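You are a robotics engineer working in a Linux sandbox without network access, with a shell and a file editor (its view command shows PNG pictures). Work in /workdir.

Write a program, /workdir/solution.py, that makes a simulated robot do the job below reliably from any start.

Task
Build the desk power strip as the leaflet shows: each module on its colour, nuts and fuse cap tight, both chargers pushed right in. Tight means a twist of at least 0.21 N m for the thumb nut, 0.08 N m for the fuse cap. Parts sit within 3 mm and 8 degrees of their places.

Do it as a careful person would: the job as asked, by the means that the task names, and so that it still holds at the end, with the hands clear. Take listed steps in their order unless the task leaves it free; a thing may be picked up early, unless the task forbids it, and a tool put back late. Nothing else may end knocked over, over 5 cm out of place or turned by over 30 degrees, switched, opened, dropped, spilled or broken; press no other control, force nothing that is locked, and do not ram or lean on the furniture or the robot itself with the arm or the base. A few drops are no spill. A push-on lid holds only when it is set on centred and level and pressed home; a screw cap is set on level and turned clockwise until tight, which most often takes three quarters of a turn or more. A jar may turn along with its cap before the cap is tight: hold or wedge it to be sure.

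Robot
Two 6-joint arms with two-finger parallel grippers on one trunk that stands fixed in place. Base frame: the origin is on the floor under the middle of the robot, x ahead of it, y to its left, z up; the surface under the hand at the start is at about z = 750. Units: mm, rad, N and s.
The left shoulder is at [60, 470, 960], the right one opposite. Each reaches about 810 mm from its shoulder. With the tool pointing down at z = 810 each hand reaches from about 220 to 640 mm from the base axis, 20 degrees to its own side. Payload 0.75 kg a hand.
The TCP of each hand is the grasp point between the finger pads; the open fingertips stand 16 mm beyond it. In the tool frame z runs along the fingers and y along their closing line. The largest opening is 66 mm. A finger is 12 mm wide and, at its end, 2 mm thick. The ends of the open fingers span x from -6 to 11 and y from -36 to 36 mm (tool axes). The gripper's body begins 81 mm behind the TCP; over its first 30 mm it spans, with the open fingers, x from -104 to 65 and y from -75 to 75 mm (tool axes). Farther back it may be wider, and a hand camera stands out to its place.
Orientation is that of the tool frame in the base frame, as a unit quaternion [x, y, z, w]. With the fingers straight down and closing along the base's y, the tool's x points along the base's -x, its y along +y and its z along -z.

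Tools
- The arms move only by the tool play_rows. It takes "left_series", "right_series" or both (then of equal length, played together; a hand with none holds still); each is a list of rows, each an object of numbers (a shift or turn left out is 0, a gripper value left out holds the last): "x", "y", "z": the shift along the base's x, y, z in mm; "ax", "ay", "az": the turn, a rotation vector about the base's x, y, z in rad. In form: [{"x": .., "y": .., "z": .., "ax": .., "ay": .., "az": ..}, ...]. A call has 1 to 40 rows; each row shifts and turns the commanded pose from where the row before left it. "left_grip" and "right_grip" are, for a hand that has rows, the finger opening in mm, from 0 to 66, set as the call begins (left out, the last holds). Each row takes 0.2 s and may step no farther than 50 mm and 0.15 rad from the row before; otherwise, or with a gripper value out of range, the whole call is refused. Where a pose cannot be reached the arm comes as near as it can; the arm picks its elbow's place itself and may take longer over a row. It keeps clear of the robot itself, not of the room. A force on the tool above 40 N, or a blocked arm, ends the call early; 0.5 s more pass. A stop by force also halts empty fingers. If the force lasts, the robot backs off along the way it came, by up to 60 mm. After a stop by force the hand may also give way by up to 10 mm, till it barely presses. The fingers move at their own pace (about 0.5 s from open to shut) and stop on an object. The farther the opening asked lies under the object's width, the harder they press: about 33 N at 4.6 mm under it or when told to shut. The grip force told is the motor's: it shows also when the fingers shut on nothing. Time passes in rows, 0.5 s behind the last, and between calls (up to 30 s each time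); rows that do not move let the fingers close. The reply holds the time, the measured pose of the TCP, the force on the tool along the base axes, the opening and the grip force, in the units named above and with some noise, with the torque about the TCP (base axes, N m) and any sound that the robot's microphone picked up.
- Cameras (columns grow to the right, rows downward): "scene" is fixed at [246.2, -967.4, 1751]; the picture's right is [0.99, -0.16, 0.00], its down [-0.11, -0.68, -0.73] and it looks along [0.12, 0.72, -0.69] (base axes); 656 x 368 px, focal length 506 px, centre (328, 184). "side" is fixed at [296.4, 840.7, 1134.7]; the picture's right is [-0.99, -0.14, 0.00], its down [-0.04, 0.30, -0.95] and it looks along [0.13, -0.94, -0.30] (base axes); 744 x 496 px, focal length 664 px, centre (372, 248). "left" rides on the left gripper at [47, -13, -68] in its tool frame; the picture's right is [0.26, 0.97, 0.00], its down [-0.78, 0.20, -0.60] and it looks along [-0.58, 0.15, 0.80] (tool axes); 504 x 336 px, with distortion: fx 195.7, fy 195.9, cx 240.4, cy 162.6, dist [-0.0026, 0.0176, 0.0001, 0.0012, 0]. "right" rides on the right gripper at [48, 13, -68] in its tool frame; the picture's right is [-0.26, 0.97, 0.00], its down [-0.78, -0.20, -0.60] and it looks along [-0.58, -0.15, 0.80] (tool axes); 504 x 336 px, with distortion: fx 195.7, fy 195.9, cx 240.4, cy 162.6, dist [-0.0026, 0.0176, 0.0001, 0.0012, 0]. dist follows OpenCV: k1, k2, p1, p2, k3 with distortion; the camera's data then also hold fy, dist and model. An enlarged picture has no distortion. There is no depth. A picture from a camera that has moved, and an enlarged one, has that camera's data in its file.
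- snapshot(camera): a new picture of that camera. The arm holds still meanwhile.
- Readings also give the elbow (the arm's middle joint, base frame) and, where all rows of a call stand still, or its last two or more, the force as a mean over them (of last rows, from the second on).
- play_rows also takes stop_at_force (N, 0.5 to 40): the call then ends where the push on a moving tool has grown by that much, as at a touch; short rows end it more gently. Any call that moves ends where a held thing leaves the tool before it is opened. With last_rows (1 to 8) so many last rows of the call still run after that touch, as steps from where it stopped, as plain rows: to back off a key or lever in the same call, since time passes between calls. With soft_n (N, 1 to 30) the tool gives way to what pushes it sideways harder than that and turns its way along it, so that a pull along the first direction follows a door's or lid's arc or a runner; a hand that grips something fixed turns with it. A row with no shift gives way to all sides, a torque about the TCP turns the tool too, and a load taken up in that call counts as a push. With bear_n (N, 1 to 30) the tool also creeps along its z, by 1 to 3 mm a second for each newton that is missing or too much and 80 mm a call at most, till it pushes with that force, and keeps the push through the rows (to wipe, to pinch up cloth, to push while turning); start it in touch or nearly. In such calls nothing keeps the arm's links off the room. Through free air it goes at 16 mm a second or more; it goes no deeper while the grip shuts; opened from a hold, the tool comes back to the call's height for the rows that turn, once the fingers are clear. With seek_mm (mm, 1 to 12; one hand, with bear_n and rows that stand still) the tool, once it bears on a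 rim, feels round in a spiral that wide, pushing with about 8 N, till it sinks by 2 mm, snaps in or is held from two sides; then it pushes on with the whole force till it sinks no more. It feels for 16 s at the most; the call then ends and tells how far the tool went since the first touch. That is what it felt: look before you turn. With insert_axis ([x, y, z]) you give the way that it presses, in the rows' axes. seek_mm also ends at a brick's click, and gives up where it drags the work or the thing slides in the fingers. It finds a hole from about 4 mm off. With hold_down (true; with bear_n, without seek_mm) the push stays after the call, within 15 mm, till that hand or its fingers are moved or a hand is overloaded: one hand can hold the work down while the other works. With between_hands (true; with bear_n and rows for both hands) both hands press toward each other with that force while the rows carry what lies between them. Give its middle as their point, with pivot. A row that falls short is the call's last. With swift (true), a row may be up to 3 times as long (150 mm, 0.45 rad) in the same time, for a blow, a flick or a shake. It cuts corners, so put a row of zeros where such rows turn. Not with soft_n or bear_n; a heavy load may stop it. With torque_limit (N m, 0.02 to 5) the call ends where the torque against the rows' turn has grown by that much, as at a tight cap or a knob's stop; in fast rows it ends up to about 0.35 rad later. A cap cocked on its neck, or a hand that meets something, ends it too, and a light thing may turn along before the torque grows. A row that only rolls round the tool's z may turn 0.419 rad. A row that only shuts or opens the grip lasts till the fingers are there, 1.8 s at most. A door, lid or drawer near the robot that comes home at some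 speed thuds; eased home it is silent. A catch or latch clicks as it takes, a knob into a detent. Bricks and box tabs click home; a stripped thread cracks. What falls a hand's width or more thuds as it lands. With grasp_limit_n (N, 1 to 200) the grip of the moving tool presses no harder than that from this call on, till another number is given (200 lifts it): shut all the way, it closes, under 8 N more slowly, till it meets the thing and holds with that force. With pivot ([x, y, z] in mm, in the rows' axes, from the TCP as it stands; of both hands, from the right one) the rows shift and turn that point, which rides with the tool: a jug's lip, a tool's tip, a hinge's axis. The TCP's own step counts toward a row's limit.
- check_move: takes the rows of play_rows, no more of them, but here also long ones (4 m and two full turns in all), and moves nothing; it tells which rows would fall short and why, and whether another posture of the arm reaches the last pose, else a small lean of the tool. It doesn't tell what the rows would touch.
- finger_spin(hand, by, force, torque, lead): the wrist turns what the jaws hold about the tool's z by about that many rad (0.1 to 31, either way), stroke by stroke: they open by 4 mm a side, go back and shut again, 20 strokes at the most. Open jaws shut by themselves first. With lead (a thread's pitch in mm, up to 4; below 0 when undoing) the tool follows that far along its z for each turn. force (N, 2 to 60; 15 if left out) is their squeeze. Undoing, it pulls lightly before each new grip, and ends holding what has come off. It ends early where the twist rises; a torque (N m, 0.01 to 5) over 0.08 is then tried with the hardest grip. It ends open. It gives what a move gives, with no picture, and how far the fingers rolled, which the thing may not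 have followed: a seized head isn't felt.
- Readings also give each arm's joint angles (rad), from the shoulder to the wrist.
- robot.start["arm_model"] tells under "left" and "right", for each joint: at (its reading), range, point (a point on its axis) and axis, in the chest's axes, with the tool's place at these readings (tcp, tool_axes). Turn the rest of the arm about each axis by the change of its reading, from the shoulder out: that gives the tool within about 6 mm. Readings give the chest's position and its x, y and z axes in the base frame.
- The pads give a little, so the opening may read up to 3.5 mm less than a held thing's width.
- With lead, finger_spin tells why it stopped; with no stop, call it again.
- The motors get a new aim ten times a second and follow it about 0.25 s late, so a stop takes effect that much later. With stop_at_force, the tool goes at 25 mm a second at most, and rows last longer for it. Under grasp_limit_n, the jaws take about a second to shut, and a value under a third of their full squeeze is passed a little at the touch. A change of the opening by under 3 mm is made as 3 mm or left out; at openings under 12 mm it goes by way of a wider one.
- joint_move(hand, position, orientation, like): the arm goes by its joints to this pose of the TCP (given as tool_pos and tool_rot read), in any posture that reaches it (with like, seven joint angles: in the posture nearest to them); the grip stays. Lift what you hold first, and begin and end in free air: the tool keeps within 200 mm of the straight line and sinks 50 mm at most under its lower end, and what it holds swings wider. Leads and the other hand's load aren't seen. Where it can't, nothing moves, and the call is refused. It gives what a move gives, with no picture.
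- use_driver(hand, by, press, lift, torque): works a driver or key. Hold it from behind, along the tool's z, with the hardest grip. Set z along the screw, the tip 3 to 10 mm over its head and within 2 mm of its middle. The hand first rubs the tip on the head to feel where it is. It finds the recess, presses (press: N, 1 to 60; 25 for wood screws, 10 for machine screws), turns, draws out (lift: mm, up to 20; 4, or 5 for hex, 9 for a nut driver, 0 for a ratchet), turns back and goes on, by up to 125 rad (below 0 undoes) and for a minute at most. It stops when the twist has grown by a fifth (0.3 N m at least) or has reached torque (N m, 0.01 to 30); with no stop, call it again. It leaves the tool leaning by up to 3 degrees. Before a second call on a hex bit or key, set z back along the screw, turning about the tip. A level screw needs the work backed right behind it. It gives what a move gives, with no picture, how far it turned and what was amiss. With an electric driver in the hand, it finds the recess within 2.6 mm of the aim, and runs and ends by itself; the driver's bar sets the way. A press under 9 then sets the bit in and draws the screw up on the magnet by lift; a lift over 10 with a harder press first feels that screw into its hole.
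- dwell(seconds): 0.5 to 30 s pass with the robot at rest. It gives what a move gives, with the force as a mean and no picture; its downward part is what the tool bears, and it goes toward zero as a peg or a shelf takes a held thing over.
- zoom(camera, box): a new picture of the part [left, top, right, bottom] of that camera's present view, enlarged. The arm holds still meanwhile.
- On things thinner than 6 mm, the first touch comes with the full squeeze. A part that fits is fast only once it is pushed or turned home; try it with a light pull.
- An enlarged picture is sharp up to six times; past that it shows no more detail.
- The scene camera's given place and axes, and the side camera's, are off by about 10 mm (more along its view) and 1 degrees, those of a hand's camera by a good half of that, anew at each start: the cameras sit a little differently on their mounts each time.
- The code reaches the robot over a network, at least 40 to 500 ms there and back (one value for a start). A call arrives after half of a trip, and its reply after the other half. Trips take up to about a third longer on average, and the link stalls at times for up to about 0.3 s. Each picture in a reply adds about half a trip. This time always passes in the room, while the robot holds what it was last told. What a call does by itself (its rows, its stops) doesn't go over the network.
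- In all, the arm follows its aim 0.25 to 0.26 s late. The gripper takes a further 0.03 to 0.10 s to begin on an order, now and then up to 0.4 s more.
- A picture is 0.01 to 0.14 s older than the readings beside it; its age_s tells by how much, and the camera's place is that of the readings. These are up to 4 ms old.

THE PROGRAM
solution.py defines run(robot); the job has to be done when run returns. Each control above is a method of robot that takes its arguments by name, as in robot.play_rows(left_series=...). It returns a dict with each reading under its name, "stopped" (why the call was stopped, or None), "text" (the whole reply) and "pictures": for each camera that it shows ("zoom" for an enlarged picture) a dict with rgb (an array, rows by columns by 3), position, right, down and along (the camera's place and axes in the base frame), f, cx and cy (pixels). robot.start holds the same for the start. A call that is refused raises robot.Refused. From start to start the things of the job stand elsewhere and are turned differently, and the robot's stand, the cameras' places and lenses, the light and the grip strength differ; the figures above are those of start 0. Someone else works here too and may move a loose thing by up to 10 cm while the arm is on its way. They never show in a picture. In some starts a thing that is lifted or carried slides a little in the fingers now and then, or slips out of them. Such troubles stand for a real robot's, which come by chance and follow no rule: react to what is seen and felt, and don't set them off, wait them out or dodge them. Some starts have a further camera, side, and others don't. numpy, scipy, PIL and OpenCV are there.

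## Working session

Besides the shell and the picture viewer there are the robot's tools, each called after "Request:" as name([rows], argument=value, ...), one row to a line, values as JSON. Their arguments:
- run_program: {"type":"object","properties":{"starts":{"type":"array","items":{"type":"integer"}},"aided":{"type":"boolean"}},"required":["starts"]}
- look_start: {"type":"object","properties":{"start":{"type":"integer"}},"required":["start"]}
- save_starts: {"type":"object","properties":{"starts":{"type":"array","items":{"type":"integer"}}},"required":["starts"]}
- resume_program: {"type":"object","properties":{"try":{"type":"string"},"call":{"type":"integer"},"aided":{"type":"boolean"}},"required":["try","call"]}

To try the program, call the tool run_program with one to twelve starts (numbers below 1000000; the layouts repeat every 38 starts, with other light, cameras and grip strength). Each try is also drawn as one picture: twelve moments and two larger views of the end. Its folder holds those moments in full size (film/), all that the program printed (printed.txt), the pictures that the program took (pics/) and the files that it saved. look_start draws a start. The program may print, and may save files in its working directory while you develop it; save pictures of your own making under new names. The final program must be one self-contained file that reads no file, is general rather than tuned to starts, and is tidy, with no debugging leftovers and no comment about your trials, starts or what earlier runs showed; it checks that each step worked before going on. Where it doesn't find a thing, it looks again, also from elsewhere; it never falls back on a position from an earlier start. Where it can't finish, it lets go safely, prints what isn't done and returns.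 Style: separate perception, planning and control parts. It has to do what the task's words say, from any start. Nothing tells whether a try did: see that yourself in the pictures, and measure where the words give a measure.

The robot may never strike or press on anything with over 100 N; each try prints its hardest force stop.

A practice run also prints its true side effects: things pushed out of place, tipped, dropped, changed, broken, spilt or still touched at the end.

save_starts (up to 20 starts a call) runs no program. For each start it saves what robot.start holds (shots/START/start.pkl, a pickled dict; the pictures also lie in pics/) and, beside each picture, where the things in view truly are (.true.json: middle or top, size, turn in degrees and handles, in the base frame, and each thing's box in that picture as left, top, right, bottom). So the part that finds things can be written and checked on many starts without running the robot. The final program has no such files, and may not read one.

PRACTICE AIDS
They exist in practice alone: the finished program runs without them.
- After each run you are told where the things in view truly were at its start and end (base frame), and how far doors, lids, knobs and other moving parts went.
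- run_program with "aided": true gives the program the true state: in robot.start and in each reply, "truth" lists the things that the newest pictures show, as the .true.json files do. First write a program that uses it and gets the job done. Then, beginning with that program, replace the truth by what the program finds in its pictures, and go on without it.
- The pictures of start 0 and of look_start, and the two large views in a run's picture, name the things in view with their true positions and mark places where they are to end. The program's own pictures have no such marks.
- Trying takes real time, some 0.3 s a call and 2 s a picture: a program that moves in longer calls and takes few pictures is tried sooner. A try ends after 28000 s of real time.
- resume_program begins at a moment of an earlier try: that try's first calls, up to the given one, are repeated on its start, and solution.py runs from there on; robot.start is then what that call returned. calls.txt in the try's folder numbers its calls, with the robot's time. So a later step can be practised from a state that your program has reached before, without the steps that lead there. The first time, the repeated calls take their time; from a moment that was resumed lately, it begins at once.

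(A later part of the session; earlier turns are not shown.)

```bash
cd /workdir; cat src/k_hand.py src/i_plan.py
```

```text
# ======================================================================================
# Control: one arm, moved by its true pose.
# ======================================================================================

class Trouble(Exception):
    """A step did not work."""


class Link:
    """The robot and its latest readings."""

    def __init__(self, robot):
        self.robot = robot
        self.readings, self.heard = dict(robot.start), ""

    def call(self, name, **arguments):
        try:
            reply = getattr(self.robot, name)(**arguments)
        except self.robot.Refused as refusal:
            raise Trouble(f"{name} was refused: {refusal}") from refusal
        self.readings.update((key, value) for key, value in reply.items() if key != "pictures")
        self.heard += reply["text"].partition("heard:")[2].partition("\n")[0]
        return reply


def steps_through(poses):
    return [difference(b, a) for a, b in zip(poses, poses[1:])]


class Hand:
    """An arm. Its soft joints rest off their aim by a sag, give or take the slack of their friction.

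    The aim tells where in their slack the joints stand; the command is the sum of the rows played.
    """

    SAG = np.array([0.0, -2.25, -3.0, -9.0, -4.0, 0.0]) * 1e-3
    SLACK = np.array([1.8, 1.8, 6.8, 1.8, 2.6, 3.2]) * 1e-3
    LOADED_SLACK = np.array([0.0, 1.6, 0.0, 3.0, 1.0, 0.0]) * 1e-3

    def __init__(self, side, link, rig):
        self.side, self.link, self.rig = side, link, rig
        self.load, self.grip, self.width = None, None, None
        self.aim = self.command = self.resting_aim()

    def reading(self, name):
        return self.link.readings[f"{self.side}_{name}"]

    @property
    def read_joints(self):
        return joints_for(self.side, tool_reading(self.link.readings, self.side))

    @read_joints.setter
    def read_joints(self, q):
        T = forward(self.side, q)
        self.link.readings[self.side + "_tool_pos"] = T[:3, 3]
        self.link.readings[self.side + "_tool_rot"] = Rotation.from_matrix(T[:3, :3]).as_quat()

    @property
    def joints(self):
        return self.read_joints + self.rig.zeros(self.side)

    @property
    def pose(self):
        return forward(self.side, self.joints)

    @property
    def opening(self):
        return self.reading("opening")

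    def bodies(self, q=None):
        """The arm and its load at these joint angles, or as they stand."""
        q = self.joints if q is None else q
        load = [(self.load.shape, forward(self.side, q) @ self.grip)] if self.load else []
        return arm_bodies(self.side, q, self.opening) + load

    def looseness(self, q):
        """The sag and the slack of the joints at these angles."""
        torques = weight_torques(self.side, q)
        return self.SAG * torques, self.SLACK + self.LOADED_SLACK * np.abs(torques)

    def resting_aim(self):
        return self.read_joints + self.looseness(self.joints)[0]

    def steps(self, way, pace, bearing):
        """The steps of the command that take the joints along the way, each pulled through its slack."""
        last = self.joints
        if bearing is None:
            bearing = np.clip((self.aim - self.resting_aim()) / self.looseness(last)[1], -1, 1)
        aims = [self.aim]
        for q in way:
            bearing, last = np.clip(bearing + (q - last) / 0.003, -1, 1), q
            sag, slack = self.looseness(q)
            aims.append(q - self.rig.zeros(self.side) + sag + bearing * slack)
        commands = np.array(aims) + self.command - self.aim
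        commands[1:, 2] = np.maximum(commands[1:, 2], ELBOW_BEND + 0.15)
        steps = np.array(steps_through([forward(self.side, command) for command in commands]))
        lengths = np.maximum(np.linalg.norm(steps[:, :3], axis=1) / pace, np.linalg.norm(steps[:, 3:], axis=1) / 0.12)
        marks = np.r_[0, np.cumsum(lengths + 1e-9)]
        count = math.ceil(marks[-1])
        shares = np.arange(1, count + 1) / count
        if count > 3:
            count = math.ceil(1.2 * count)
            shares = np.interp(np.arange(1, count + 1) / count, (0, 0.15, 0.85, 1), (0, 0.08, 0.92, 1))
        commands = np.array([np.interp(np.r_[0, shares] * marks[-1], marks, column) for column in commands.T]).T
        return steps_through([forward(self.side, command) for command in commands])

    def play(self, steps, **options):
        """One call of the robot. Returns why it stopped early, if it did; raises Trouble where the load has gone."""
        rows = [dict(zip(("x", "y", "z", "ax", "ay", "az"), map(float, step))) for step in steps]
        stopped = self.link.call("play_rows", **{self.side + "_series": rows}, **options)["stopped"]
        goal = functools.reduce(nudged, steps, forward(self.side, self.command))
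        if "bear_n" in options:
            self.aim = self.command = joints_for(self.side, pose(self.reading("tool_pos"), goal[:3, :3]))
        elif stopped:
            self.aim = self.command = self.resting_aim()
        else:
            command = joints_for(self.side, goal)
            self.aim, self.command = self.aim + command - self.command, command
        if self.load and ("left the tool" in (stopped or "") or not self.pinches(self.width)):
            part = self.give_up_load()
            part.sure = False
            raise Trouble(f"the {part.kind} has left the {self.side} hand")
        return stopped

    def follow(self, way, pace=30.0, touching=False, bearing=None, **options):
        """Moves the joints along the way. Returns why the robot stopped early, if it did."""
        start, steps = self.joints, self.steps(way, pace, bearing)
        for first in range(0, len(steps), 40):
            if stopped := self.play(steps[first:first + 40], **options):
                return stopped
        if not touching:
            self.correct_aim(way[-1] - (way[-2] if len(way) > 1 else start), way[-1] - start)
        return None

    def correct_aim(self, last_step, whole_way):
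        """In free air, a joint that was driven far rests at the end of its slack, and any within it."""
        middle, slack = self.resting_aim(), self.looseness(self.joints)[1]
        driven = (np.abs(last_step) > 0.006) & (last_step * whole_way > 0)
        self.aim = np.where(driven, middle + np.sign(last_step) * slack,
                            np.clip(self.aim, middle - slack, middle + slack))
        if np.abs(whole_way[:3]).max() > 0.25:
            self.command = self.command + 0.08 * (self.aim - self.command)

    def glide(self, goal, pace=15.0, **options):
        """Moves the tool straight to the goal."""
        return self.follow([joints_for(self.side, T) for T in between(self.pose, goal)], pace, **options)

    def arrive(self, goal, within):
        """Glides to the goal, and once more if the tool comes to rest too far from it."""
        for _ in range(3):
            stopped = self.glide(goal, 6)
            if stopped or norm(difference(goal, self.pose)[:3]) < within:
                break
        return stopped

    def rise(self, by=HOVER):
        """Lifts the tool by so much, with a second go if it sticks."""
        goal = drawn_in(self.side, shifted(self.pose, by * EZ), 2.0)
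        self.glide(goal)
        if goal[2, 3] - self.pose[2, 3] > 8:
            self.glide(goal)

    def lowest(self):
        """The height of the lowest point of the hand and its load."""
        return min(apply(T, shape.skin)[:, 2].min() for shape, T in self.bodies())

    def stand(self, rows, **options):
        self.play(np.zeros((rows, 6)), **options)

    def press(self, rows, force, **options):
        """Lets the robot press the tool straight down."""
        self.stand(rows, bear_n=force, insert_axis=[0, 0, -1], **options)

    def sway(self, point, shifts, turns):
        """Takes the command through these shifts and turns about a point, and back to where it was."""
        start = forward(self.side, self.command)
        pivot = point - self.pose[:3, 3] + start[:3, 3]
        poses = [shifted(swung(start, pivot, turned), shift) for shift, turned in zip(shifts, turns)]
        self.play(steps_through([start, *poses, start]))

    def set_opening(self, opening, rows=2):
        self.stand(rows, **{self.side + "_grip": float(np.clip(opening, 0, OPEN))})

    def pinches(self, width):
        return width - 4.5 < self.opening < width + 2.0

    def shut_on(self, width):
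        """Shuts the jaws and tells whether they hold something of that width."""
        self.set_opening(0, 3)
        if self.opening > width + 2.0 or self.reading("grip_force") < 10:
            self.stand(3)
        return self.pinches(width)

    def take_load(self, part, width):
        self.load, self.grip, self.width = part, inverse(self.pose) @ part.pose, width

    def give_up_load(self):
        part, self.load = self.load, None
        part.pose = self.pose @ self.grip
        return part


# ======================================================================================
# Planning: grasps, and the way of a part through the hands to its seat.
# ======================================================================================

# A grasp is the tool's pose in the part's frame, the part's width between the pads, and a cost if it is poor.
Grasp = collections.namedtuple("Grasp", "tool width cost", defaults=[0.0])
PAD, AXIAL_PAD, TIP_PAD = np.array([3.3, 0, 11.0]), np.array([0, 0, 11.0]), np.array([3.3, 0, 14.2])
FROM_ABOVE = (0, 10, -10, 20, -20, 30, -30, 38, -38, 46, -46, 54, -54)
FROM_SIDE = (90, -90, 75, -75, 105, -105, 120, -120)
FROM_BELOW = (180, 160, 200, 135, 225)
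HOVER, OPEN = 45.0, 66.0


def grasps(point, closing, width, leans, pad=PAD, cost=0.0):
    """Grasps at a point of a part, leaned about the closing line by these angles from its top.

    From above, the fingertips reach equally far down at every lean.
    """
    found = []
    for lean in np.radians(leans):
        approach = rot(closing * lean) @ -EZ
        rotation = np.c_[cross(closing, approach), closing, approach]
        rise = 5.4 * abs(math.sin(lean)) + 5 * (math.cos(lean) - 1) if abs(lean) < 60 * DEG else 0
        found.append(Grasp(pose(point + rise * EZ - rotation @ pad, rotation), width, cost))
    return found


GRASPS = {
    **dict.fromkeys(POCKETS, grasps(29 * EZ, EX, 35, FROM_ABOVE) + grasps(29 * EZ, EY, 38, FROM_ABOVE)
                    + grasps(10 * EZ, EX, 42, FROM_SIDE + FROM_BELOW) + grasps(10 * EZ, EY, 45, FROM_SIDE + FROM_BELOW)),
    "cover": [grasp for x in (-112, -56, 56, 112) for grasp in grasps((x, 0, 7.8), EX, 19, FROM_ABOVE[:11])],
    "nut": grasps(11 * EZ, EY, 28, FROM_ABOVE + FROM_SIDE, AXIAL_PAD) + grasps(8.5 * EZ, EY, 28, FROM_BELOW, AXIAL_PAD),
    "fuse": grasps(26 * EZ, EY, 6.3, FROM_ABOVE) + grasps(7 * EZ, EY, 6.3, FROM_SIDE[:6], TIP_PAD),
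    "cap": (grasps(28 * EZ, EY, 26, FROM_ABOVE, AXIAL_PAD) + grasps(10 * EZ, EY, 26, FROM_SIDE)
            + grasps(8 * EZ, EY, 26, FROM_BELOW, AXIAL_PAD)),
    "charger": [grasp for closing, width in ((EY, 36), (EX, 26))
                for grasp in grasps(43 * EZ, closing, width, FROM_ABOVE) + grasps(26 * EZ, closing, width, FROM_SIDE)]
    + grasps(25 * EZ, EX, 26, FROM_BELOW)
    + [grasp for z, out, sign in itertools.product((22, 34, 46), (0, 9.5), (-1, 1))
       for grasp in grasps((sign * out, 0, z), EY, 36, sign * np.array((75, 90, 105)), cost=0.3 + out / 10)]}
LEAN_COSTS = {"nut": 5.0, "fuse": 4.0, "cap": 5.0, "charger": 3.0}
LAYING_COST, PASSING_COST = 1.5, 2.5


def symmetries(kind, step=15):
    """The turns that leave a part as it was."""
    turns = [turn(EZ * angle * DEG) for angle in range(0, 360, step if kind in ROUND else 180)]
    middle = pose(SHAPES[kind].centre)
    ends = [np.eye(4), middle @ turn(EY * math.pi) @ inverse(middle)] if kind == "fuse" else [np.eye(4)]
    return np.array([end @ spin for end in ends for spin in turns])


def free_spots(board, things):
    """Free spots on the board's near side, those in its middle first."""
    spots = []
    for x, y in sorted(itertools.product(range(-240, 241, 20), range(-130, -29, 20)),
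                       key=lambda spot: abs(spot[0]) + 0.8 * abs(spot[1] + 105)):
        spot = apply(board, (x, y, 10))
        if (len(spots) < 6 and all(norm(spot - other) > 55 for other in spots)
                and all(shape.gap(apply(inverse(T), [spot]), 52) >= 52 for shape, T in things)):
            spots.append(spot)
    return spots


def laying_places(kind, board, things):
    """Poses in which a part can be laid on the board."""
    rests = RESTS[kind][:{"cover": 0, "nut": 2}.get(kind, 3)]
    rotations = [board[:3, :3] @ about_z(yaw * DEG) @ rest for rest in rests
                 for yaw in ([0] if kind in ROUND and abs(rest[2, 2]) > 0.9 else range(0, 360, 30))]
    return [resting(kind, rotation, spot, BOARD_Z) for spot in free_spots(board, things) for rotation in rotations]


def meeting_place(shape, giver, given, taken, spare, obstacles):
    """The cost and the pose of a part in which it can go from one hand's grasp to the other's, or None."""
    taker, back = OTHER[giver], pose(-HOVER * EZ)
    for giver_back, taker_back in ((0, 0), (0, 20), (20, 0)):
        if clearance(gripper_bodies(giver, given.tool @ pose(-giver_back * EZ), given.width + spare),
                     gripper_bodies(taker, taken.tool @ pose(-taker_back * EZ), taken.width + spare), 4.0) < 3.0:
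            return None
    a, b = given.tool[:3, 2], taken.tool[:3, 2]
    across = unit(a - b)
    down = unit(a + b) if norm(a + b) > 0.1 else unit(cross(given.tool[:3, 1], across))
    in_part = pose(shape.centre, np.c_[across, down, cross(across, down)])
    inward = -OUTWARD[giver] * EY
    level = np.c_[inward, -EZ, cross(inward, -EZ)]
    places = np.array([pose((x, 0, z), rot((slope, 0, yaw)) @ about_y(spin * DEG) @ level)
                       for x in (330, 400, 470) for z in (880, 930, 980) for spin in range(0, 360, 15)
                       for slope in (0, -0.4, 0.4) for yaw in (0, -0.4, 0.4)]) @ inverse(in_part)
    costs = (places[:, 2, 3] - 880) / 400
    for side, grasp in ((giver, given), (taker, taken)):
        costs = costs + (strain(side, places @ grasp.tool, 20) + strain(side, places @ grasp.tool @ back, 20)) / 4
    for k in np.argsort(costs)[:min(25, np.isfinite(costs).sum())]:
        arms = [arm_bodies(side, joints_for(side, places[k] @ grasp.tool), grasp.width + spare)
                for side, grasp in ((giver, given), (taker, taken))]
        if clearance(arms[0] + arms[1], obstacles) > 18 and clearance(arms[0][2:], arms[1][2:]) > 8:
            return costs[k], places[k]
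    return None


# What to do next: "pick", "lay", "pass" or "seat"; by which hand (for "pass", the taker) and with
# which grasp; the part's pose meanwhile; and how much wider than the part the jaws may open.
Step = collections.namedtuple("Step", "action side grasp pose spare")

# The margins of a plan, the widest first: the jaws' spare opening, the room left round the
# fingers, the reach kept in hand, and the greatest lean of the tool.
Margins = collections.namedtuple("Margins", "spare room reach lean")
MARGINS = (Margins(13.0, 1.3, 3.0, 56 * DEG), Margins(6.0, 0.6, 3.0, 56 * DEG),
           Margins(9.0, 0.3, -5.0, 64 * DEG), Margins(5.0, -1.6, -9.0, 72 * DEG))


class Route:
    """The cheapest chain of picks, layings-down and hand-overs that takes a part to one of its seats.

    The graph's nodes are places of the part and holds of a hand on it. Reach is known for all
    links at the outset; whether the hands find room is tried only along the cheapest chain.
    """

    def __init__(self, part, held, seats, layings, obstacles, margins):
        """held is the side and the grasp that hold the part now, if any; that hold needs less of the margins."""
        self.part, self.obstacles, self.margins, self.held = part, obstacles, margins, held and held[1]
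        self.holds = [(side, grasp) for side in SIDES for grasp in GRASPS[part.kind]] + ([held] if held else [])
        self.places = np.array([part.pose] + seats + layings)
        self.turns = symmetries(part.kind)
        self.first_hold, self.ends = len(self.places), np.arange(1, 1 + len(seats))
        size = self.first_hold + len(self.holds)
        self.start = size - 1 if held else 0
        self.options = np.stack([self._hold_costs(side, grasp) for side, grasp in self.holds], 1)
        self.costs = np.full((size, size), np.inf)
        self.costs[:self.first_hold, self.first_hold:] = self.options.min(2)
        self.costs[self.first_hold:, :self.first_hold] = self.options.min(2).T
        self.costs[self.first_hold:, self.first_hold:] = self._passing_costs()
        self.costs[self.ends] = self.costs[:, 0] = self.costs[:, self.start] = np.inf
        self.steps = {}

    def _hold_costs(self, side, grasp):
        """The cost of this hold at each place, for each of the part's symmetries."""
        tools = self.places[:, None] @ self.turns @ grasp.tool
        lean = np.arccos(np.clip(-tools[..., 2, 2], -1, 1))
        weights = np.full((len(self.places), 1), 1.8)
        weights[self.ends] = LEAN_COSTS.get(self.part.kind, 1.8)
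        costs = np.where(lean < self.margins.lean, 0.01 + grasp.cost + weights * lean ** 2, np.inf)
        costs[self.ends[-1] + 1:] += LAYING_COST / 2
        upright, reach = np.isfinite(costs), self.margins.reach - 4 * (grasp is self.held)
        for lift in (0, HOVER):
            costs[upright] += strain(side, pose(lift * EZ) @ tools[upright], reach) / 2
        return costs

    def _passing_costs(self):
        approaches = np.array([grasp.tool[:3, 2] for _, grasp in self.holds])
        turned = approaches @ symmetries(self.part.kind, 90)[:, :3, :3].transpose(0, 2, 1)
        opposed = (approaches @ turned.transpose(0, 2, 1)).min(0) < math.cos(74 * DEG)
        left = np.array([side == "left" for side, _ in self.holds])
        return np.where(opposed & (left[:, None] != left) & (self.part.kind != "cover"), PASSING_COST, np.inf)

    def _try_hold(self, place, hold, action):
        side, grasp = self.holds[hold]
        costs = self.options[place, hold]
        spare, room = min(self.margins.spare, 8.0 if action == "seat" else OPEN), self.margins.room
        lowest, room = (3.5, min(room, -0.5)) if grasp is self.held else (0, room)
        for k in np.argsort(costs)[:min(8, np.isfinite(costs).sum())]:
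            T = self.places[place] @ self.turns[k]
            if all(clearance(gripper_bodies(side, shifted(T @ grasp.tool, lift * EZ), grasp.width + spare),
                             self.obstacles, 3.0) > room for lift in (lowest, 15, 30)):
                return costs[k], Step(action, side, grasp, T, spare)
        return np.inf, None

    def _try_passing(self, first, second):
        (giver, given), (taker, grasp) = self.holds[first], self.holds[second]
        best, spare = (np.inf, None), self.margins.spare
        for T in symmetries(self.part.kind, 90):
            taken = Grasp(T @ grasp.tool, grasp.width)
            if angle_between(given.tool[:3, 2], taken.tool[:3, 2]) > 74 * DEG:
                found = meeting_place(self.part.shape, giver, given, taken, spare, self.obstacles)
                if found and PASSING_COST + found[0] / 4 < best[0]:
                    best = PASSING_COST + found[0] / 4, Step("pass", taker, taken, found[1], spare)
        return best

    def _try(self, a, b):
        if a < self.first_hold:
            return self._try_hold(a, b - self.first_hold, "pick")
        if b < self.first_hold:
            return self._try_hold(b, a - self.first_hold, "seat" if b in self.ends else "lay")
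        return self._try_passing(a - self.first_hold, b - self.first_hold)

    def plan(self):
        """The steps of the cheapest chain, or None if there is no chain."""
        for _ in range(400):
            totals, before = dijkstra(self.costs, indices=self.start, return_predecessors=True)
            chain = [self.ends[totals[self.ends].argmin()]]
            if totals[chain[0]] == np.inf:
                break
            while chain[0] != self.start:
                chain.insert(0, before[chain[0]])
            links = list(zip(chain, chain[1:]))
            untried = [link for link in links if link not in self.steps]
            if not untried:
                return [self.steps[link] for link in links]
            link = min(untried, key=min)
            self.costs[link], self.steps[link] = self._try(*link)
        return None
```

```bash
cd /workdir; cat src/o_look.py src/q_fit.py
```

```text
# ======================================================================================
# Looking: the hands carry their cameras about to keep what is known of the kit up to date.
# ======================================================================================

KIT = [kind for kind, xs in POCKETS.items() for _ in xs] + ["cover", "nut", "nut", "fuse", "cap", "charger", "charger"]
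CLOSE, WIDE = (180, 230, 300, 380, 480), (280, 340, 420)
ON_BOARD_SIGMA, STRIP_SIGMA = (3, 3, 0.8, 0.01, 0.01, 0.08), (2, 2, 1.5, 0.003, 0.003, 0.01)
FAINTLY_SEEN, SEEN, WELL_SEEN = 0.37, 0.48, 0.62


def all_round(elevation):
    return [direction(heading * DEG, elevation * DEG) for heading in range(0, 360, 20)]


def post(cell, hand, point, wishes, distances, screens, keep_off=()):
    """Takes an empty hand to where its camera sees a point. Tells whether there is such a place."""
    obstacles = cell.obstacles(hand) + [(UNEXPLORED, cell.board.pose), *keep_off]
    goal = vantage(hand.side, cell.rig.mount(hand.side), point, wishes, distances, obstacles, screens)
    if goal is not None:
        if hand.opening < OPEN - 4:
            hand.set_opening(OPEN)
        cell.travel(hand, goal)
    return goal is not None


def glance(cell, point, wishes, radius, but):
    """A view of so much around a point, taken by the nearer hand."""
    hand = cell.nearer_hand(point)
    cell.park(cell.other(hand))
    if not post(cell, hand, point, wishes, CLOSE if radius < 120 else WIDE, cell.things(but)):
        raise Trouble("there is no place to look from")
    view = cell.picture(hand.side, around(point, radius))
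    view.jitter = 3e-3
    return view


def two_glances(cell, point, radius, but):
    """Two views of a point from different sides."""
    first = glance(cell, point, all_round(58), radius, but)
    heading = math.atan2(*(first.eye - point)[1::-1])
    beside = [direction(heading + turned * DEG, 52 * DEG) for turned in (-150, -110, -75, 75, 110, 150)]
    return [first, glance(cell, point, beside, radius, but)]


def note(cell, part, sighting):
    """Takes a sighting as a part's pose; it is sure if the part is well seen lying flat."""
    flat = laid_flat(part.kind, sighting.pose, cell.board.pose)
    part.pose = trued(part.kind, sighting.pose) if flat is None else flat
    part.sure = flat is not None and sighting.score > WELL_SEEN and part.kind != "cap"


def take_stock(cell, views):
    """Finds the leaflet, the pockets' colours and all the parts in the survey's views."""
    leaflet = find_leaflet(views, cell.board.pose, [cell.housing.body])
    cell.leaflet.pose = None if leaflet is None else leaflet @ pose(-5 * EY)
    cell.pockets = pocket_places([view for view in views if view.camera in SIDES], cell.housing.pose)
    cell.parts = [Part(kind) for kind in KIT]
    cover, fuse = (cell.parts[KIT.index(kind)] for kind in ("cover", "fuse"))
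    cover.pose = cell.board.pose @ pose(ON_BOARD["cover"])
    cover.sure = find_long(cell, cover, best_views(views, cover.middle, [], 5), 20, 0.06)
    fuse.pose = stands("fuse", cell.board.pose)[0]
    fuse.sure = fuse_in_stand(fuse.pose, best_views(views, fuse.middle, [], 4), cell.things(cell.board, fuse)).score > SEEN
    loose = [part for part in cell.parts if part.pose is None]
    for sighting in find_parts([part.kind for part in loose], views, cell.board.pose, cell.things(cell.board)):
        note(cell, next(part for part in loose if part.kind == sighting.kind and part.pose is None), sighting)
    cell.explored = True


def find_long(cell, part, views, spread, sweep):
    """Finds the housing or the cover, lying flat within so far of where it was. Tells whether it did."""
    strip = part is cell.housing
    shape, others = (cell.strip(), cell.things(part, *cell.fitted())) if strip else (part.shape, cell.things(part))
    start = flat_pose(*part.pose[:2, 3], BOARD_Z, yaw_of(part.pose))
    fit = track(shape, start, views, (4, 4, 0.5, 0.002, 0.002, 0.02), spread, sweep, others)
    if fit.support > SEEN and strip:
        cell.move_housing(fit.pose)
    elif fit.support > SEEN:
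        part.pose = fit.pose
    return fit.support > SEEN


def relocate_long(cell, part):
    """Looks at the housing or the cover from both ends and finds it anew."""
    views = [glance(cell, apply(part.pose, (x, 0, 70)), all_round(70), 300, part) for x in (-130, 130)]
    part.sure = any(find_long(cell, part, views, *scope) for scope in ((20, 0.06), (60, 0.2), (120, 0.6)))
    if not part.sure:
        raise Trouble(f"the {part.kind} is not to be found")


def seat_taken(cell, kind, T):
    """The place along the housing of the free seat in which a part at this pose has come to rest, if any."""
    fitting, in_housing = FITTINGS[kind], inverse(cell.housing.pose) @ T @ symmetries(kind, 30)
    for x, S in itertools.product(cell.free_seats(kind), in_housing):
        highest = fitting.left if kind in THREADS else fitting.rest
        if norm(S[:2, 3] - (x, 0)) < 4 and norm(rotvec(S)) < 0.28 and fitting.rest - 4 < S[2, 3] < highest + 3:
            return x
    return None


def inspect(cell, part):
    """Looks closely at the place where a part is thought to be, and makes sure of its pose if it is there."""
    others, board = cell.things(cell.board, part), cell.board.pose
    point = np.r_[part.middle[:2], min(part.middle[2], top_at(part.middle, others, board) + 16)]
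    views = two_glances(cell, point, 62, part)
    sighting = identify_anyhow(part.kind, point, views, board, others, cell.seat_poses(part.kind))
    if sighting.score < 0.53:
        return
    x = seat_taken(cell, part.kind, sighting.pose)
    if x is not None:
        return cell.settle(part, x, sighting.pose[2, 3] - BOARD_Z)
    if overlaps(sighting, others, board):
        return
    note(cell, part, sighting)
    if part.kind == "cap":
        ends = [unit(sign * part.pose[:3, 2] + 0.9 * EZ) for sign in (-1, 1) if sign * part.pose[2, 2] > -0.7]
        views = [glance(cell, part.middle, [end], 35, part) for end in ends]
        T = cap_right_way(part.pose, views, others)
        if T is None:
            raise Trouble("the cap's open end is not to be made out")
        part.pose = trued("cap", T)
    part.sure = True


def search(cell, part, point, radius):
    """Looks for a part round a point, and takes a closer look at whatever may be it."""
    last_pose, cell.explored = part.pose, False
    try:
        views = two_glances(cell, point, radius, part)
    finally:
        cell.explored = True
    others, seats = cell.things(cell.board, part), cell.seat_poses(part.kind)
    for sighting in find_lost(part.kind, views, cell.board.pose, others, seats)[:3]:
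        part.pose = sighting.pose
        inspect(cell, part)
        if part.sure:
            return
    part.pose = last_pose


def locate(cell, part):
    """Makes sure of a loose part's pose: at its last place, round about, or anywhere on the board."""
    if part.kind == "cover":
        return relocate_long(cell, part)
    if part.pose is not None:
        inspect(cell, part)
    if part.pose is not None and not part.sure:
        search(cell, part, np.r_[part.middle[:2], BOARD_Z + 40], 135)
    for x, y in itertools.product((110, -110, 330, -330), (-60, 120)):
        if not part.sure:
            search(cell, part, apply(cell.board.pose, (x, y, 40)), 170)
    if not part.sure:
        raise Trouble(f"the {part.kind} is not to be found")


def field_of(part, tool):
    """What a picture has to take in of a part that a hand at this pose is to hold."""
    if part.kind == "cover":
        return around(apply(tool, PAD), 110)
    return around(part.middle, part.shape.radius + 22)


def borne_out(fit, expected, point, near):
    """Whether a fit is to be believed. It needs less support if it leaves a point near its expected place."""
    return fit.support > (FAINTLY_SEEN if norm(apply(fit.pose, point) - apply(expected, point)) < near else SEEN)


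def sight_loose(cell, hand, part, grasp):
    """Follows a part that lies before the hand."""
    view = cell.picture(hand.side, field_of(part, part.pose @ grasp.tool))
    others, board = cell.things(part), cell.board.pose
    if part.kind == "fuse" and norm(part.middle - apply(stands("fuse", board)[0], part.shape.centre)) < 7:
        upright = pose(part.middle - part.shape.centre, board[:3, :3])
        fit = track(SHAPES["stood fuse"], upright, [view], (3, 3, 1, 0.01, 0.01, 0.01), 10, 0.0,
                    cell.things(part, cell.board))
        score, T = fit.support, shifted(part.pose, apply(fit.pose, part.shape.centre) - part.middle)
    else:
        flat = laid_flat(part.kind, part.pose, board) is not None
        sigma = ON_BOARD_SIGMA if flat else (3, 3, 1.5, 0.04, 0.04, 0.08)
        sweep = 0.0 if part.kind in ROUND and abs(part.pose[2, 2]) > 0.95 else 8 / part.shape.radius
        fit = track(part.shape, part.pose, [view], sigma, 14, sweep, others, apply(grasp.tool, PAD))
        score, T = credit(part.kind, fit, [view], others), unspun(part.kind, fit.pose, part.pose)
    if score < SEEN:
        part.sure = False
        raise Trouble(f"the {part.kind} is not where it was")
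    part.pose = T


def sight_load(cell, hand, views=None):
    """Follows the part that a hand holds, as far as it shows: it may have slid and turned between the pads."""
    part = hand.load
    others, margin = cell.things(part), min(1.5, hand.width / 25)
    views = views or [cell.picture(hand.side, field_of(part, hand.pose))]
    tool = cell.rig.tool(views[0], hand.side)
    before = tool @ hand.grip
    if sum(len(visible_edges(view, part.shape, before, others, margin)[0]) for view in views) < 25:
        return
    fit = track(part.shape, before, views, (2, 2, 1, 0.03, 0.03, 0.06), 9, 0.25, others,
                apply(inverse(hand.grip), PAD), tool[:3, [2, 0, 1]], margin=margin)
    part.sure = borne_out(fit, before, part.shape.centre, 3.0)
    if not part.sure:
        raise Trouble(f"the {part.kind} is not in the fingers as it was")
    hand.grip = inverse(tool) @ unspun(part.kind, fit.pose, before)


def sight_strip(cell, view, x, mate=None, but=None, axes=np.eye(3)):
    """The housing's pose as a view shows it at this place along it, true to the mate there; or None."""
    loose = cell.things(cell.housing, *[part for part in cell.fitted() if part is not but])
    fit = track(cell.strip(but), cell.housing.pose, [view], STRIP_SIGMA, 14, 0.04, loose, (x, 0, 45), axes)
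    if not borne_out(fit, cell.housing.pose, np.array((x, 0, 45)), 6.0):
        return None
    if mate is None:
        return fit.pose
    at = pose((x, 0, 0 if mate == "stud" else POCKET_FLOOR))
    screens = [(part.shape, fit.pose @ pose(part.seat)) for part in cell.fitted()
               if part is not but and norm(part.seat - at[:3, 3]) > 5]
    near = fit_pose(SHAPES[mate], fit.pose @ at, [view], (0.7, 0.7, 0.3, 0.002, 0.002, 0.005), 1.5,
                    loose + screens, (0, 0, 55 - at[2, 3]))
    return near.pose @ inverse(at) if near.support > SEEN else fit.pose


def sight_fitted(cell, view, part, play=1.0):
    """A fitted part's shift off its seat as the view shows it, or None if the part isn't seen there."""
    frame = sight_strip(cell, view, part.seat[0], but=part)
    if frame is None:
        return None
    cell.move_housing(frame)
    others = [(cell.strip(part), frame)] + cell.things(cell.housing, *cell.fitted())
    fit = fit_pose(part.shape, frame @ pose(part.seat), [view], (0.6, 0.6, play, 0.004, 0.004, 0.01), 1 + play, others)
    seen = credit(part.kind, fit, [view], others) > SEEN
    return apply(inverse(frame), fit.pose[:3, 3]) - part.seat if seen else None


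def sight_from_side(cell, part, elevation, play=1.0):
    """A fitted part's shift off its seat, seen from the first of three sides that shows it; or None."""
    point = apply(part.pose, part.shape.centre * (1, 1, 1.4))
    for heading in (180, 90, 270):
        wishes = [direction((heading + turned) * DEG, elevation * DEG) for turned in (-30, 0, 30)]
        off = sight_fitted(cell, glance(cell, point, wishes, 110 if part.kind == "cover" else 55, part), part, play)
        if off is not None:
            return off
    return None


def confirm(cell, part):
    """Makes sure that a fitted part is in its seat. If it isn't, it counts as loose again."""
    off = sight_from_side(cell, part, 45, 3.0 if part.kind in THREADS else 1.0)
    if off is None or abs(off[2]) > 3 and part.kind not in THREADS:
        cell.unseat(part)
        raise Trouble(f"the {part.kind} does not sit right")
    cell.settle(part, part.seat[0], part.seat[2] + off[2])


# ======================================================================================
# Fitting: putting a part into its seat, and screwing it tight.
# ======================================================================================

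class Insertion:
    """Takes a hand's load down into its seat. For a close fit the other hand watches from the side."""

    def __init__(self, cell, hand, step):
        self.cell, self.hand, self.part, self.spare = cell, hand, hand.load, step.spare
        self.fitting = FITTINGS[self.part.kind]
        self.frame = cell.housing.pose
        self.x = min(cell.free_seats(self.part.kind), key=lambda x: norm(apply(self.frame, x * EX) - step.pose[:3, 3]))
        hand.grip = hand.grip @ inverse(step.pose) @ self.goal(self.fitting.left)
        self.long = self.part.kind == "cover"
        self.near = inverse(hand.grip)[0, 3] if self.long else self.x
        self.far = -math.copysign(STUD_X, self.near) if self.long else self.x
        self.witness = None

    def goal(self, height):
        return self.frame @ pose((self.x, 0, height))

    def place(self):
        """How far the part is off its seat's axis, and its height; the cover's at its worse end."""
        ends = np.outer((-STUD_X, STUD_X) if self.long else (0,), EX)
        offs = apply(inverse(self.goal(0)) @ self.hand.pose @ self.hand.grip, ends) - ends
        return np.linalg.norm(offs[:, :2], axis=1).max(), offs[:, 2].max()

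    def go(self, height, pace=6.0):
        touching = height < self.fitting.entry
        if self.hand.glide(self.goal(height) @ inverse(self.hand.grip), pace, touching=touching) and not touching:
            raise Trouble(f"the {self.part.kind} met something over its seat")

    def mouth(self, x):
        return apply(self.frame, (x, 0, self.fitting.entry + 4))

    def post_witness(self):
        cell, hand, other = self.cell, self.hand, self.cell.other(self.hand)
        down = arm_bodies(hand.side, joints_for(hand.side, self.goal(self.fitting.entry) @ inverse(hand.grip)), OPEN)
        wishes = [unit(self.frame[:3, 0] * np.sign(self.far) + 0.7 * EZ)] if self.long else all_round(28)
        screens = [body for body in cell.things(self.part) + down[:3]]
        if post(cell, other, self.mouth(self.far) + 4 * EZ, wishes, CLOSE, screens, down):
            self.witness = other

    def look(self):
        """Fits the strip and the load to new pictures, so that the one is known against the other."""
        cell, hand, mate = self.cell, self.hand, self.fitting.mate
        above = max(0.0, self.place()[1] - self.fitting.entry) / 2 * EZ
        beside = self.witness and cell.picture(self.witness.side, around(self.mouth(self.far) + above, 48))
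        own = cell.picture(hand.side, around(self.mouth(self.near) + above, 110 if self.long else 58))
        self.frame, views = sight_strip(cell, own, self.near, None if self.long else mate), [own]
        if self.frame is None:
            cell.housing.sure = False
            raise Trouble("the housing is not where it was")
        cell.move_housing(self.frame)
        frame = sight_strip(cell, beside, self.far, mate, axes=beside.pose[:3, :3]) if beside else None
        if frame is not None:
            beside.move(self.frame @ inverse(frame))
            views.append(beside)
        sight_load(cell, hand, views)

    def line_up(self):
        """Comes down step by step till the part stands just over its seat."""
        for height in self.fitting.entry + np.array([16, 9, 4]):
            self.look()
            if self.place()[0] > 5:
                self.go(max(self.place()[1], height))
            if self.place()[1] > height + 2.5:
                self.go(height)

    def entered(self):
        off, height = self.place()
        return (off < 4.5 or self.long) and height < self.fitting.entry - 3.5

    def rub_in(self):
        """Slides the cover to and fro on the tips of the studs, so that these find their holes."""
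        beats = np.arange(1, 39) * math.tau / 39
        shifts = 3.0 * np.sin(beats / 2)[:, None] ** 0.5 * np.c_[np.cos(2 * beats), np.sin(2 * beats), 0 * beats]
        self.hand.sway(self.mouth(-self.far), shifts, np.outer(0.022 * np.sin(3 * beats), EZ))
        self.go(self.fitting.entry - 8, 3.0)

    def feel_in(self, force):
        self.hand.press(4, force, seek_mm=3.5)

    def plug_in(self):
        """Pushes a charger in, ever harder, till it snaps home."""
        for force in (9, 15, 22):
            self.feel_in(force)
            if "snap" in self.cell.link.heard or not self.entered():
                break
        if self.entered():
            self.hand.press(6, force + 3)
        return "snap" in self.cell.link.heard

    def enter(self):
        """Lowers the part into its seat, feeling for the way if need be. Tells whether it is down."""
        fitting, self.cell.link.heard = self.fitting, ""
        for depth in (2, 8):
            self.go(fitting.entry - depth, 3.0)
        if self.part.kind == "charger":
            return self.plug_in()
        for _ in range(2 * self.long):
            if not self.entered():
                self.rub_in()
        if not self.entered() and not self.long:
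            self.feel_in(5)
        if not self.entered():
            return False
        self.go(fitting.left - (0 if self.long else 2.5), 4.0)
        self.look()
        if self.place()[1] > fitting.left + 3.5 and not self.long:
            self.feel_in(5)
        return self.place()[1] < fitting.left + (8 if self.long else 3.5)

    def run(self):
        cell, hand, part, fitting = self.cell, self.hand, self.part, self.fitting
        cell.travel(hand, self.goal(fitting.left + HOVER) @ inverse(hand.grip))
        if fitting.mate:
            self.post_witness()
        for _ in range(3):
            self.line_up()
            if self.enter():
                break
            hand.rise(fitting.entry + 24 - self.place()[1])
        else:
            raise Trouble(f"the {part.kind} does not go into its seat")
        let_go(hand, self.spare)
        cell.settle(part, self.x, fitting.left)
        off = sight_fitted(cell, cell.picture(hand.side, around(self.mouth(self.near), 110 if self.long else 55)), part)
        part.sure = off is not None and abs(off[2]) < 3


SINKING = np.array([0, 0.6, 0, 0, 0, 0])


class Screwing:
    """Turns a part that sits on its thread till it is tight, while the other hand holds the strip down."""

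    def __init__(self, cell, part):
        self.cell, self.part, self.thread = cell, part, THREADS[part.kind]
        self.stroke = best_stroke(part, cell.room() + cell.things(part))
        if self.stroke is None:
            raise Trouble(f"no hand can turn the {part.kind}")
        self.hand, self.grasp = cell.hands[self.stroke.side], self.stroke.grasp
        self.axis, self.twists = part.pose, None

    def tool(self, spin):
        return self.axis @ turn(EZ * spin) @ self.grasp.tool

    def spin(self):
        """How far round the hand stands."""
        middle = (self.stroke.first + self.stroke.last) / 2
        return middle + wrap(yaw_of(inverse(self.axis) @ self.hand.pose @ inverse(self.grasp.tool)) - middle)

    def sweep(self, end, pitch=0.0, **options):
        """Turns the hand about the part's axis to this spin, sinking with the thread."""
        start = self.spin()
        spins = np.linspace(start, end, math.ceil(abs(end - start) / 0.1) + 2)[1:]
        way = [joints_for(self.hand.side, shifted(self.tool(spin), EZ * (spin - start) * pitch / math.tau)) for spin in spins]
        stopped = self.hand.follow(way, touching=pitch > 0, **options)
        self.sink((start - self.spin()) * pitch / math.tau)
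        return stopped

    def sink(self, by):
        by = min(by, self.part.seat[2] - FITTINGS[self.part.kind].rest)
        self.part.seat = self.part.seat - by * EZ
        self.axis = shifted(self.axis, -by * EZ)

    def hold_down(self):
        cell, holder = self.cell, self.cell.other(self.hand)
        swept = [body for spin in np.linspace(self.stroke.first, self.stroke.last, 9) for lift in (0, HOVER)
                 for body in arm_bodies(self.hand.side, joints_for(self.hand.side, shifted(self.tool(spin), lift * EZ)), OPEN)]
        bars = [x for x in (-112, -56, 0, 56, 112) if abs(x - self.part.seat[0]) > 240]
        points = [apply(cell.housing.pose, (x, 0, HOUSING_TOP + COVER_THICKNESS)) for x in bars]
        goal = pressing_pose(holder.side, points, cell.room() + cell.things() + swept)
        if goal is None:
            cell.park(holder)
            return
        cell.park(self.hand)
        holder.set_opening(0)
        cell.travel(holder, shifted(goal, 30 * EZ))
        for height in (12, 3):
            holder.glide(shifted(goal, height * EZ), 8)
        holder.press(6, 9, hold_down=True)

    def look(self):
        """Finds the part's axis anew."""
        cell, part = self.cell, self.part
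        view = cell.picture(self.hand.side, around(apply(self.axis, part.shape.centre), 55))
        off = sight_fitted(cell, view, part, 3.0)
        if off is None:
            part.sure = False
            raise Trouble(f"the {part.kind} is not to be seen on its thread")
        self.axis = cell.housing.pose @ pose(part.seat + off * (1, 1, 0.4))

    def twist(self):
        tool_z = self.hand.pose[:3, 2]
        return float(self.hand.reading("wrist_torque") @ tool_z / tool_z[2])

    def cinch(self):
        """Turns on in small steps and notes the twist after each, till the part is tight or runs freely."""
        while self.spin() > self.stroke.last + 0.1 and not self.is_tight():
            self.sweep(self.spin() - 0.13, self.thread.pitch)
            self.twists.append(self.twist())
            if len(self.twists) > 4 and max(self.twists[-4:]) < 0.55 * self.thread.tight + 0.02:
                self.twists = None
                return

    def is_tight(self):
        """Tight is a steady twist at the aim, or one well over the task's at which the pads keep slipping."""
        twists, (_, tight, aim) = self.twists or [0.0], self.thread
        return (min(twists[-2:]) > aim and len(twists) > 1 or twists[-1] > aim + 0.25
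                or len(twists) > 20 and np.percentile(twists[-16:], 80) > tight + 0.07)

    def grip(self, spin):
        self.hand.arrive(self.tool(spin), 2.5)
        if not self.hand.shut_on(self.grasp.width):
            raise Trouble(f"the fingers missed the {self.part.kind}")

    def release(self):
        self.hand.follow([self.hand.joints], touching=True)
        self.hand.set_opening(self.grasp.width + STROKE_SPARE)

    def turn_once(self):
        """One stroke from the grip to the release: a quick one, or a careful one once the part has come snug."""
        self.grip(self.stroke.first)
        if self.twists is not None:
            self.cinch()
        elif (self.sweep(self.stroke.last, self.thread.pitch, bearing=SINKING, torque_limit=0.1)
              or self.twist() > 0.75 * self.thread.aim):
            self.twists = []
        turned = self.stroke.first - self.spin()
        self.release()
        return max(turned, 1.0)

    def back_off(self):
        """One stroke the other way, so that a jammed part can find its thread again."""
        self.sweep(self.stroke.last)
        self.grip(self.stroke.last)
        self.sweep(self.stroke.first, self.thread.pitch)
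        self.release()

    def check(self):
        """Looks from the side whether the tight part has come right down."""
        part, rest = self.part, FITTINGS[self.part.kind].rest
        off = sight_from_side(self.cell, part, 22, 3.0)
        if off is None:
            self.cell.unseat(part)
            raise Trouble(f"the {part.kind} is not on its thread")
        part.jammed = part.seat[2] + off[2] > rest + 2.2
        part.tight = not part.jammed
        self.cell.settle(part, part.seat[0], rest if part.tight else part.seat[2] + off[2])
        if part.jammed:
            raise Trouble(f"the {part.kind} is stuck short of its seat")

    def run(self):
        cell, hand, part, stroke = self.cell, self.hand, self.part, self.stroke
        self.hold_down()
        hand.set_opening(self.grasp.width + STROKE_SPARE)
        cell.travel(hand, drawn_in(hand.side, shifted(self.tool(stroke.first), HOVER * EZ), 2.0))
        self.look()
        hand.glide(shifted(self.tool(stroke.first), 12 * EZ), 10)
        if part.jammed:
            self.back_off()
        turned = looked = self.turn_once()
        while not self.is_tight():
            if turned > 14 * math.tau:
                raise Trouble(f"the {part.kind} does not come tight")
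            self.sweep(stroke.first)
            if turned > looked + 14:
                self.look()
                looked = turned
            turned += self.turn_once()
        hand.rise()
        cell.other(hand).rise()
        self.check()
```

```bash
cd /workdir; awk '$1>=160 && $1<=280' runs/033_start54/dev.txt | cut -c1-200 | head -120
```

```text
160   sight_load charging module l d [ 0.1  0.   0.  -0.   0.1 -0.1] sup 0.84 213
166 PLAN charging module 0 [ -57 -107   17] pick:l46/w35 seat:l46/w35
169   sight_loose charging module l d [-1.   1.  -1.2  0.1 -0.2 -0.2] sup 0.85 291
171   sight_loose charging module l d [ 0.   0.4 -2.4 -0.3 -0.  -0.1] sup 0.79 263
173   arrive [-1.2  0.8 -0.9 -0.3  0.  -0. ]
175   shut left 35 37.6 32.4
175 PRINT Trying again: the fingers missed the charging module.
179 PLAN network module 0 [-350    9   17] pick:l0/w35 lay:l0/w35 pick:r38/w35 seat:r38/w35
182   sight_loose network module l d [-0.2 -0.1  0.4 -1.1  0.2  0.1] sup 0.83 305
184   sight_loose network module l d [-0.2 -0.3 -0.1  1.1  0.1  0.4] sup 0.83 281
186   arrive [-0.3 -0.9 -0.   0.4 -0.1 -0.1]
187   shut left 35 33.8 33.1
190   sight_load network module l d [ 0.3  0.1 -0.6  0.4  0.2 -0.3] sup 0.86 228
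190 PLAN network module 0 [-350    6   57] lay:l0/w35 pick:r38/w35 seat:r38/w35
190 LAY 
192   sight_load network module l d [-0.1  0.1  0.2 -0.4 -0.4 -0.1] sup 0.83 228
198 PLAN network module 0 [  20 -130   17] pick:r38/w35 seat:r38/w35
202   sight_loose network module r d [-0.1 -1.7 -1.  -0.8 -0.3  0. ] sup 0.79 218
204   sight_loose network module r d [ 0.   0.  -0.1  0.2 -0.3 -0. ] sup 0.76 284
206   arrive [-1.1 -1.1 -0.8 -0.3  0.2  0. ]
207   shut right 35 33.8 33.5
210   sight_load network module r d [-0.4  0.   0.1 -0.   1.3 -0. ] sup 0.85 207
210 PLAN network module 0 [  22 -131   60] seat:r38/w35
212   sight_strip strip r d [ 0.8 -2.  -0.4 -0.2  0.   0.1] sup 0.90 271
212   sight_load network module r d [ 0.1 -0.  -0.3 -0.1  0.4  0.2] sup 0.76 209
212   go 0.0 at [-2.3 -1.7 56.5] [-1.3 -0.1  0.2] off 2.9 Fz 1.6
213   go 50.0 at [-1.7  2.9 54.2] [ 0.6  0.5 -0.2] off 3.3 Fz -5.4
214   sight_strip strip r d [ 0.   0.2 -0.1 -0.2  0.   0. ] sup 0.91 257
214   sight_load network module r d [0.1 0.  0.2 0.2 0.4 0.2] sup 0.81 209
214   go 0.0 at [-1.9  3.  54.4] [0.4 0.8 0. ] off 3.6 Fz -5.4
215   go 43.0 at [ 0.7 -1.8 41.4] [-0.3 -0.1 -0.1] off 1.9 Fz 2.4
216   sight_strip strip r d [ 0.1 -0.1 -0.5 -0.2 -0.1 -0. ] sup 0.87 302
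216   sight_load network module r d [-0.4  0.2  0.1  0.4  0.1  0.2] sup 0.79 208
216   go 0.0 at [-0.  -2.1 41.9] [-0.4  0.3  0.3] off 2.1 Fz 2.4
217   go 38.0 at [ 0.5 -1.2 37.6] [-0.2 -0.1  0.2] off 1.3 Fz 2.5
218   go 32.0 at [-1.5  1.1 34.3] [ 0.6  0.1 -0.2] off 1.8 Fz 3.6
219   go 26.0 at [-2.2  2.9 33.1] [ 1.1 -0.1  0.6] off 3.7 Fz 8.8
220   STOP stopped in row 4 (right hand): it sank and bears again, or is held from two sides; the commanded pose is now t []
220   go -1.0 at [-0.1  0.7 14.7] [ 0.9 -0.1  0.4] off 0.7 Fz 1.5
221   go 11.7 at [-0.4  0.7 17.9] [-0.1 -0.5  0.5] off 0.8 Fz 0.7
222   sight_strip strip r d [ 0.1  0.2 -0.5 -0.2 -0.2 -0. ] sup 0.82 286
222   sight_load network module r d [ 0.5 -0.3 -0.  -0.1  1.6 -0.3] sup 0.81 194
222   go 0.0 at [-0.3  0.5 17.9] [-1.8 -0.6  0.2] off 0.5 Fz 0.7
223   STOP stopped in row 4 (right hand): it sank and bears again, or is held from two sides; the commanded pose is now t []
223   go -1.0 at [ 0.   2.1 14.5] [0.5 1.1 0.4] off 2.1 Fz 2.2
227   sight_strip strip r d [ 1.2  0.1  0.1 -0.   0.2  0.5] sup 0.92 134
227   sight_fitted network module r d [ 0.4  0.4 -0.5] sup 0.74 209
227 INSPECT charging module
233   inspect charging module score 0.75 [ -60. -111.   17.] tilt 1
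233     true charging module [ -58. -102.   17.] tilt 0
233 PLAN charging module 0 [ -60 -111   17] pick:l46/w35 seat:l46/w35
236   sight_loose charging module l d [-0.3  0.4 -0.8  0.1 -0.3 -0.2] sup 0.83 291
238   sight_loose charging module l d [ 0.2  0.5 -2.9 -0.3  0.3  0. ] sup 0.78 263
240   arrive [-1.5  0.4 -1.7  0.1  0.2  0.3]
242   shut left 35 40.6 32.8
242 PRINT Trying again: the fingers missed the charging module.
246 INSPECT charging module
251   inspect charging module score 0.75 [ -61. -114.   17.] tilt 1
251     true charging module [ -60. -104.   17.] tilt 0
251 PLAN charging module 0 [ -61 -113   17] pick:l46/w35 seat:l46/w35
254   sight_loose charging module l d [-0.2  0.6 -0.7  0.1 -0.3 -0.1] sup 0.83 291
256   sight_loose charging module l d [-0.1  0.2 -2.6 -0.4 -0.  -0.1] sup 0.77 263
258   arrive [ 1.2  0.5  0.4 -0.  -0.2 -0.1]
259   shut left 35 33.8 32.3
262   sight_load charging module l d [ 2.1 -0.6 -0.4  1.4 -0.1  0.1] sup 0.75 198
262 PLAN charging module 0 [ -64 -115   56] seat:l45/w35
264   sight_strip strip l d [ 0.8  3.4 -1.9  0.1 -0.  -0.3] sup 0.86 66
264   sight_load charging module l d [ 1.1 -0.3 -2.5 -0.6 -9.6 -0. ] sup 0.76 154
264   go 0.0 at [ 4.9  4.6 61.7] [ 9.8 -1.2  0.2] off 6.8 Fz 4.2
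265   go 61.7 at [-3.2  1.9 58.5] [0.  0.3 0.4] off 3.7 Fz 0.7
266   go 50.0 at [ 0.8 -2.9 42.1] [-0.5 -0.1  0.1] off 3.0 Fz 0.3
267   sight_strip strip l d [ 0.2 -1.3 -0.7  0.1  0.1 -0.1] sup 0.74 124
267   sight_load charging module l d [ 0.1  0.7  3.4  1.  -1.   0.1] sup 0.78 151
267   go 0.0 at [-2.3 -3.4 43.7] [0.5 0.9 0.3] off 4.1 Fz 0.3
268   sight_strip strip l d [ 0.1 -0.1 -0.8  0.1  0.1 -0. ] sup 0.74 124
268   sight_load charging module l d [ 0.   0.   0.1 -0.  -0.   0. ] sup 0.77 151
268   go 0.0 at [-2.3 -3.4 43.7] [0.5 0.8 0.3] off 4.1 Fz 0.3
269   go 38.0 at [ 3.1 -2.3 43.3] [-0.1 -0.1 -0.6] off 3.8 Fz 1.0
270   go 32.0 at [ 0.5 -1.8 29.3] [0.  0.1 0. ] off 1.8 Fz 1.8
271   go 26.0 at [ 0.5 -0.5 28.2] [-0.  -0.2 -0.1] off 0.7 Fz 3.5
272   go 11.7 at [ 1.2  6.9 23. ] [ 1.1 -0.9  0.5] off 7.0 Fz 7.9
273   sight_strip strip l d [ 0.9 -0.3 -1.6  0.   0.2  0.1] sup 0.76 113
273   sight_load charging module l d [-0.9  0.2  2.4 -0.3 11.3 -0.4] sup 0.82 180
273   go 0.0 at [ 0.  -1.5 26.3] [-10.1  -0.9   0.1] off 1.5 Fz 7.9
274   STOP stopped in row 4 (left hand): it sank and bears again, or is held from two sides; the commanded pose is now th []
274   go -1.0 at [ 0.6 -2.3 20.1] [-6.8 -2.3 -0.3] off 2.4 Fz -0.5
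275   STOP stopped in row 6 (left hand): the force on the tool passed its limit at 40 N (the readings are from after the  []
277   sight_strip strip l d [-0.9  0.3 -0.9 -0.   0.2 -0.1] sup 0.80 80
277   sight_load charging module l d [ 0.  -0.  -0.  -0.2 -1.6  0.3] sup 0.88 196
277   go 0.0 at [-0.  -1.3 54.8] [-5.2 -2.3 -0.1] off 1.3 Fz -7.1
278   go 50.0 at [-1.5 -0.8 45.3] [-0.5  0.2  0.2] off 1.7 Fz -3.7
279   sight_strip strip l d [-0.1  0.3 -0.7  0.   0.2  0. ] sup 0.79 81
279   sight_load charging module l d [ 0.1  0.  -0.2 -0.1 -0.3 -0.1] sup 0.85 197
279   go 0.0 at [-2.1 -0.8 45. ] [-0.2  0.1  0.1] off 2.2 Fz -3.7
280   sight_strip strip l d [ 0.2  0.  -0.8 -0.   0.2 -0. ] sup 0.77 79
280   sight_load charging module l d [-0.  -0.   0.   0.1  0.  -0. ] sup 0.85 197
280   go 0.0 at [-2.1 -0.9 45.2] [-0.3  0.3  0.1] off 2.3 Fz -3.7
```

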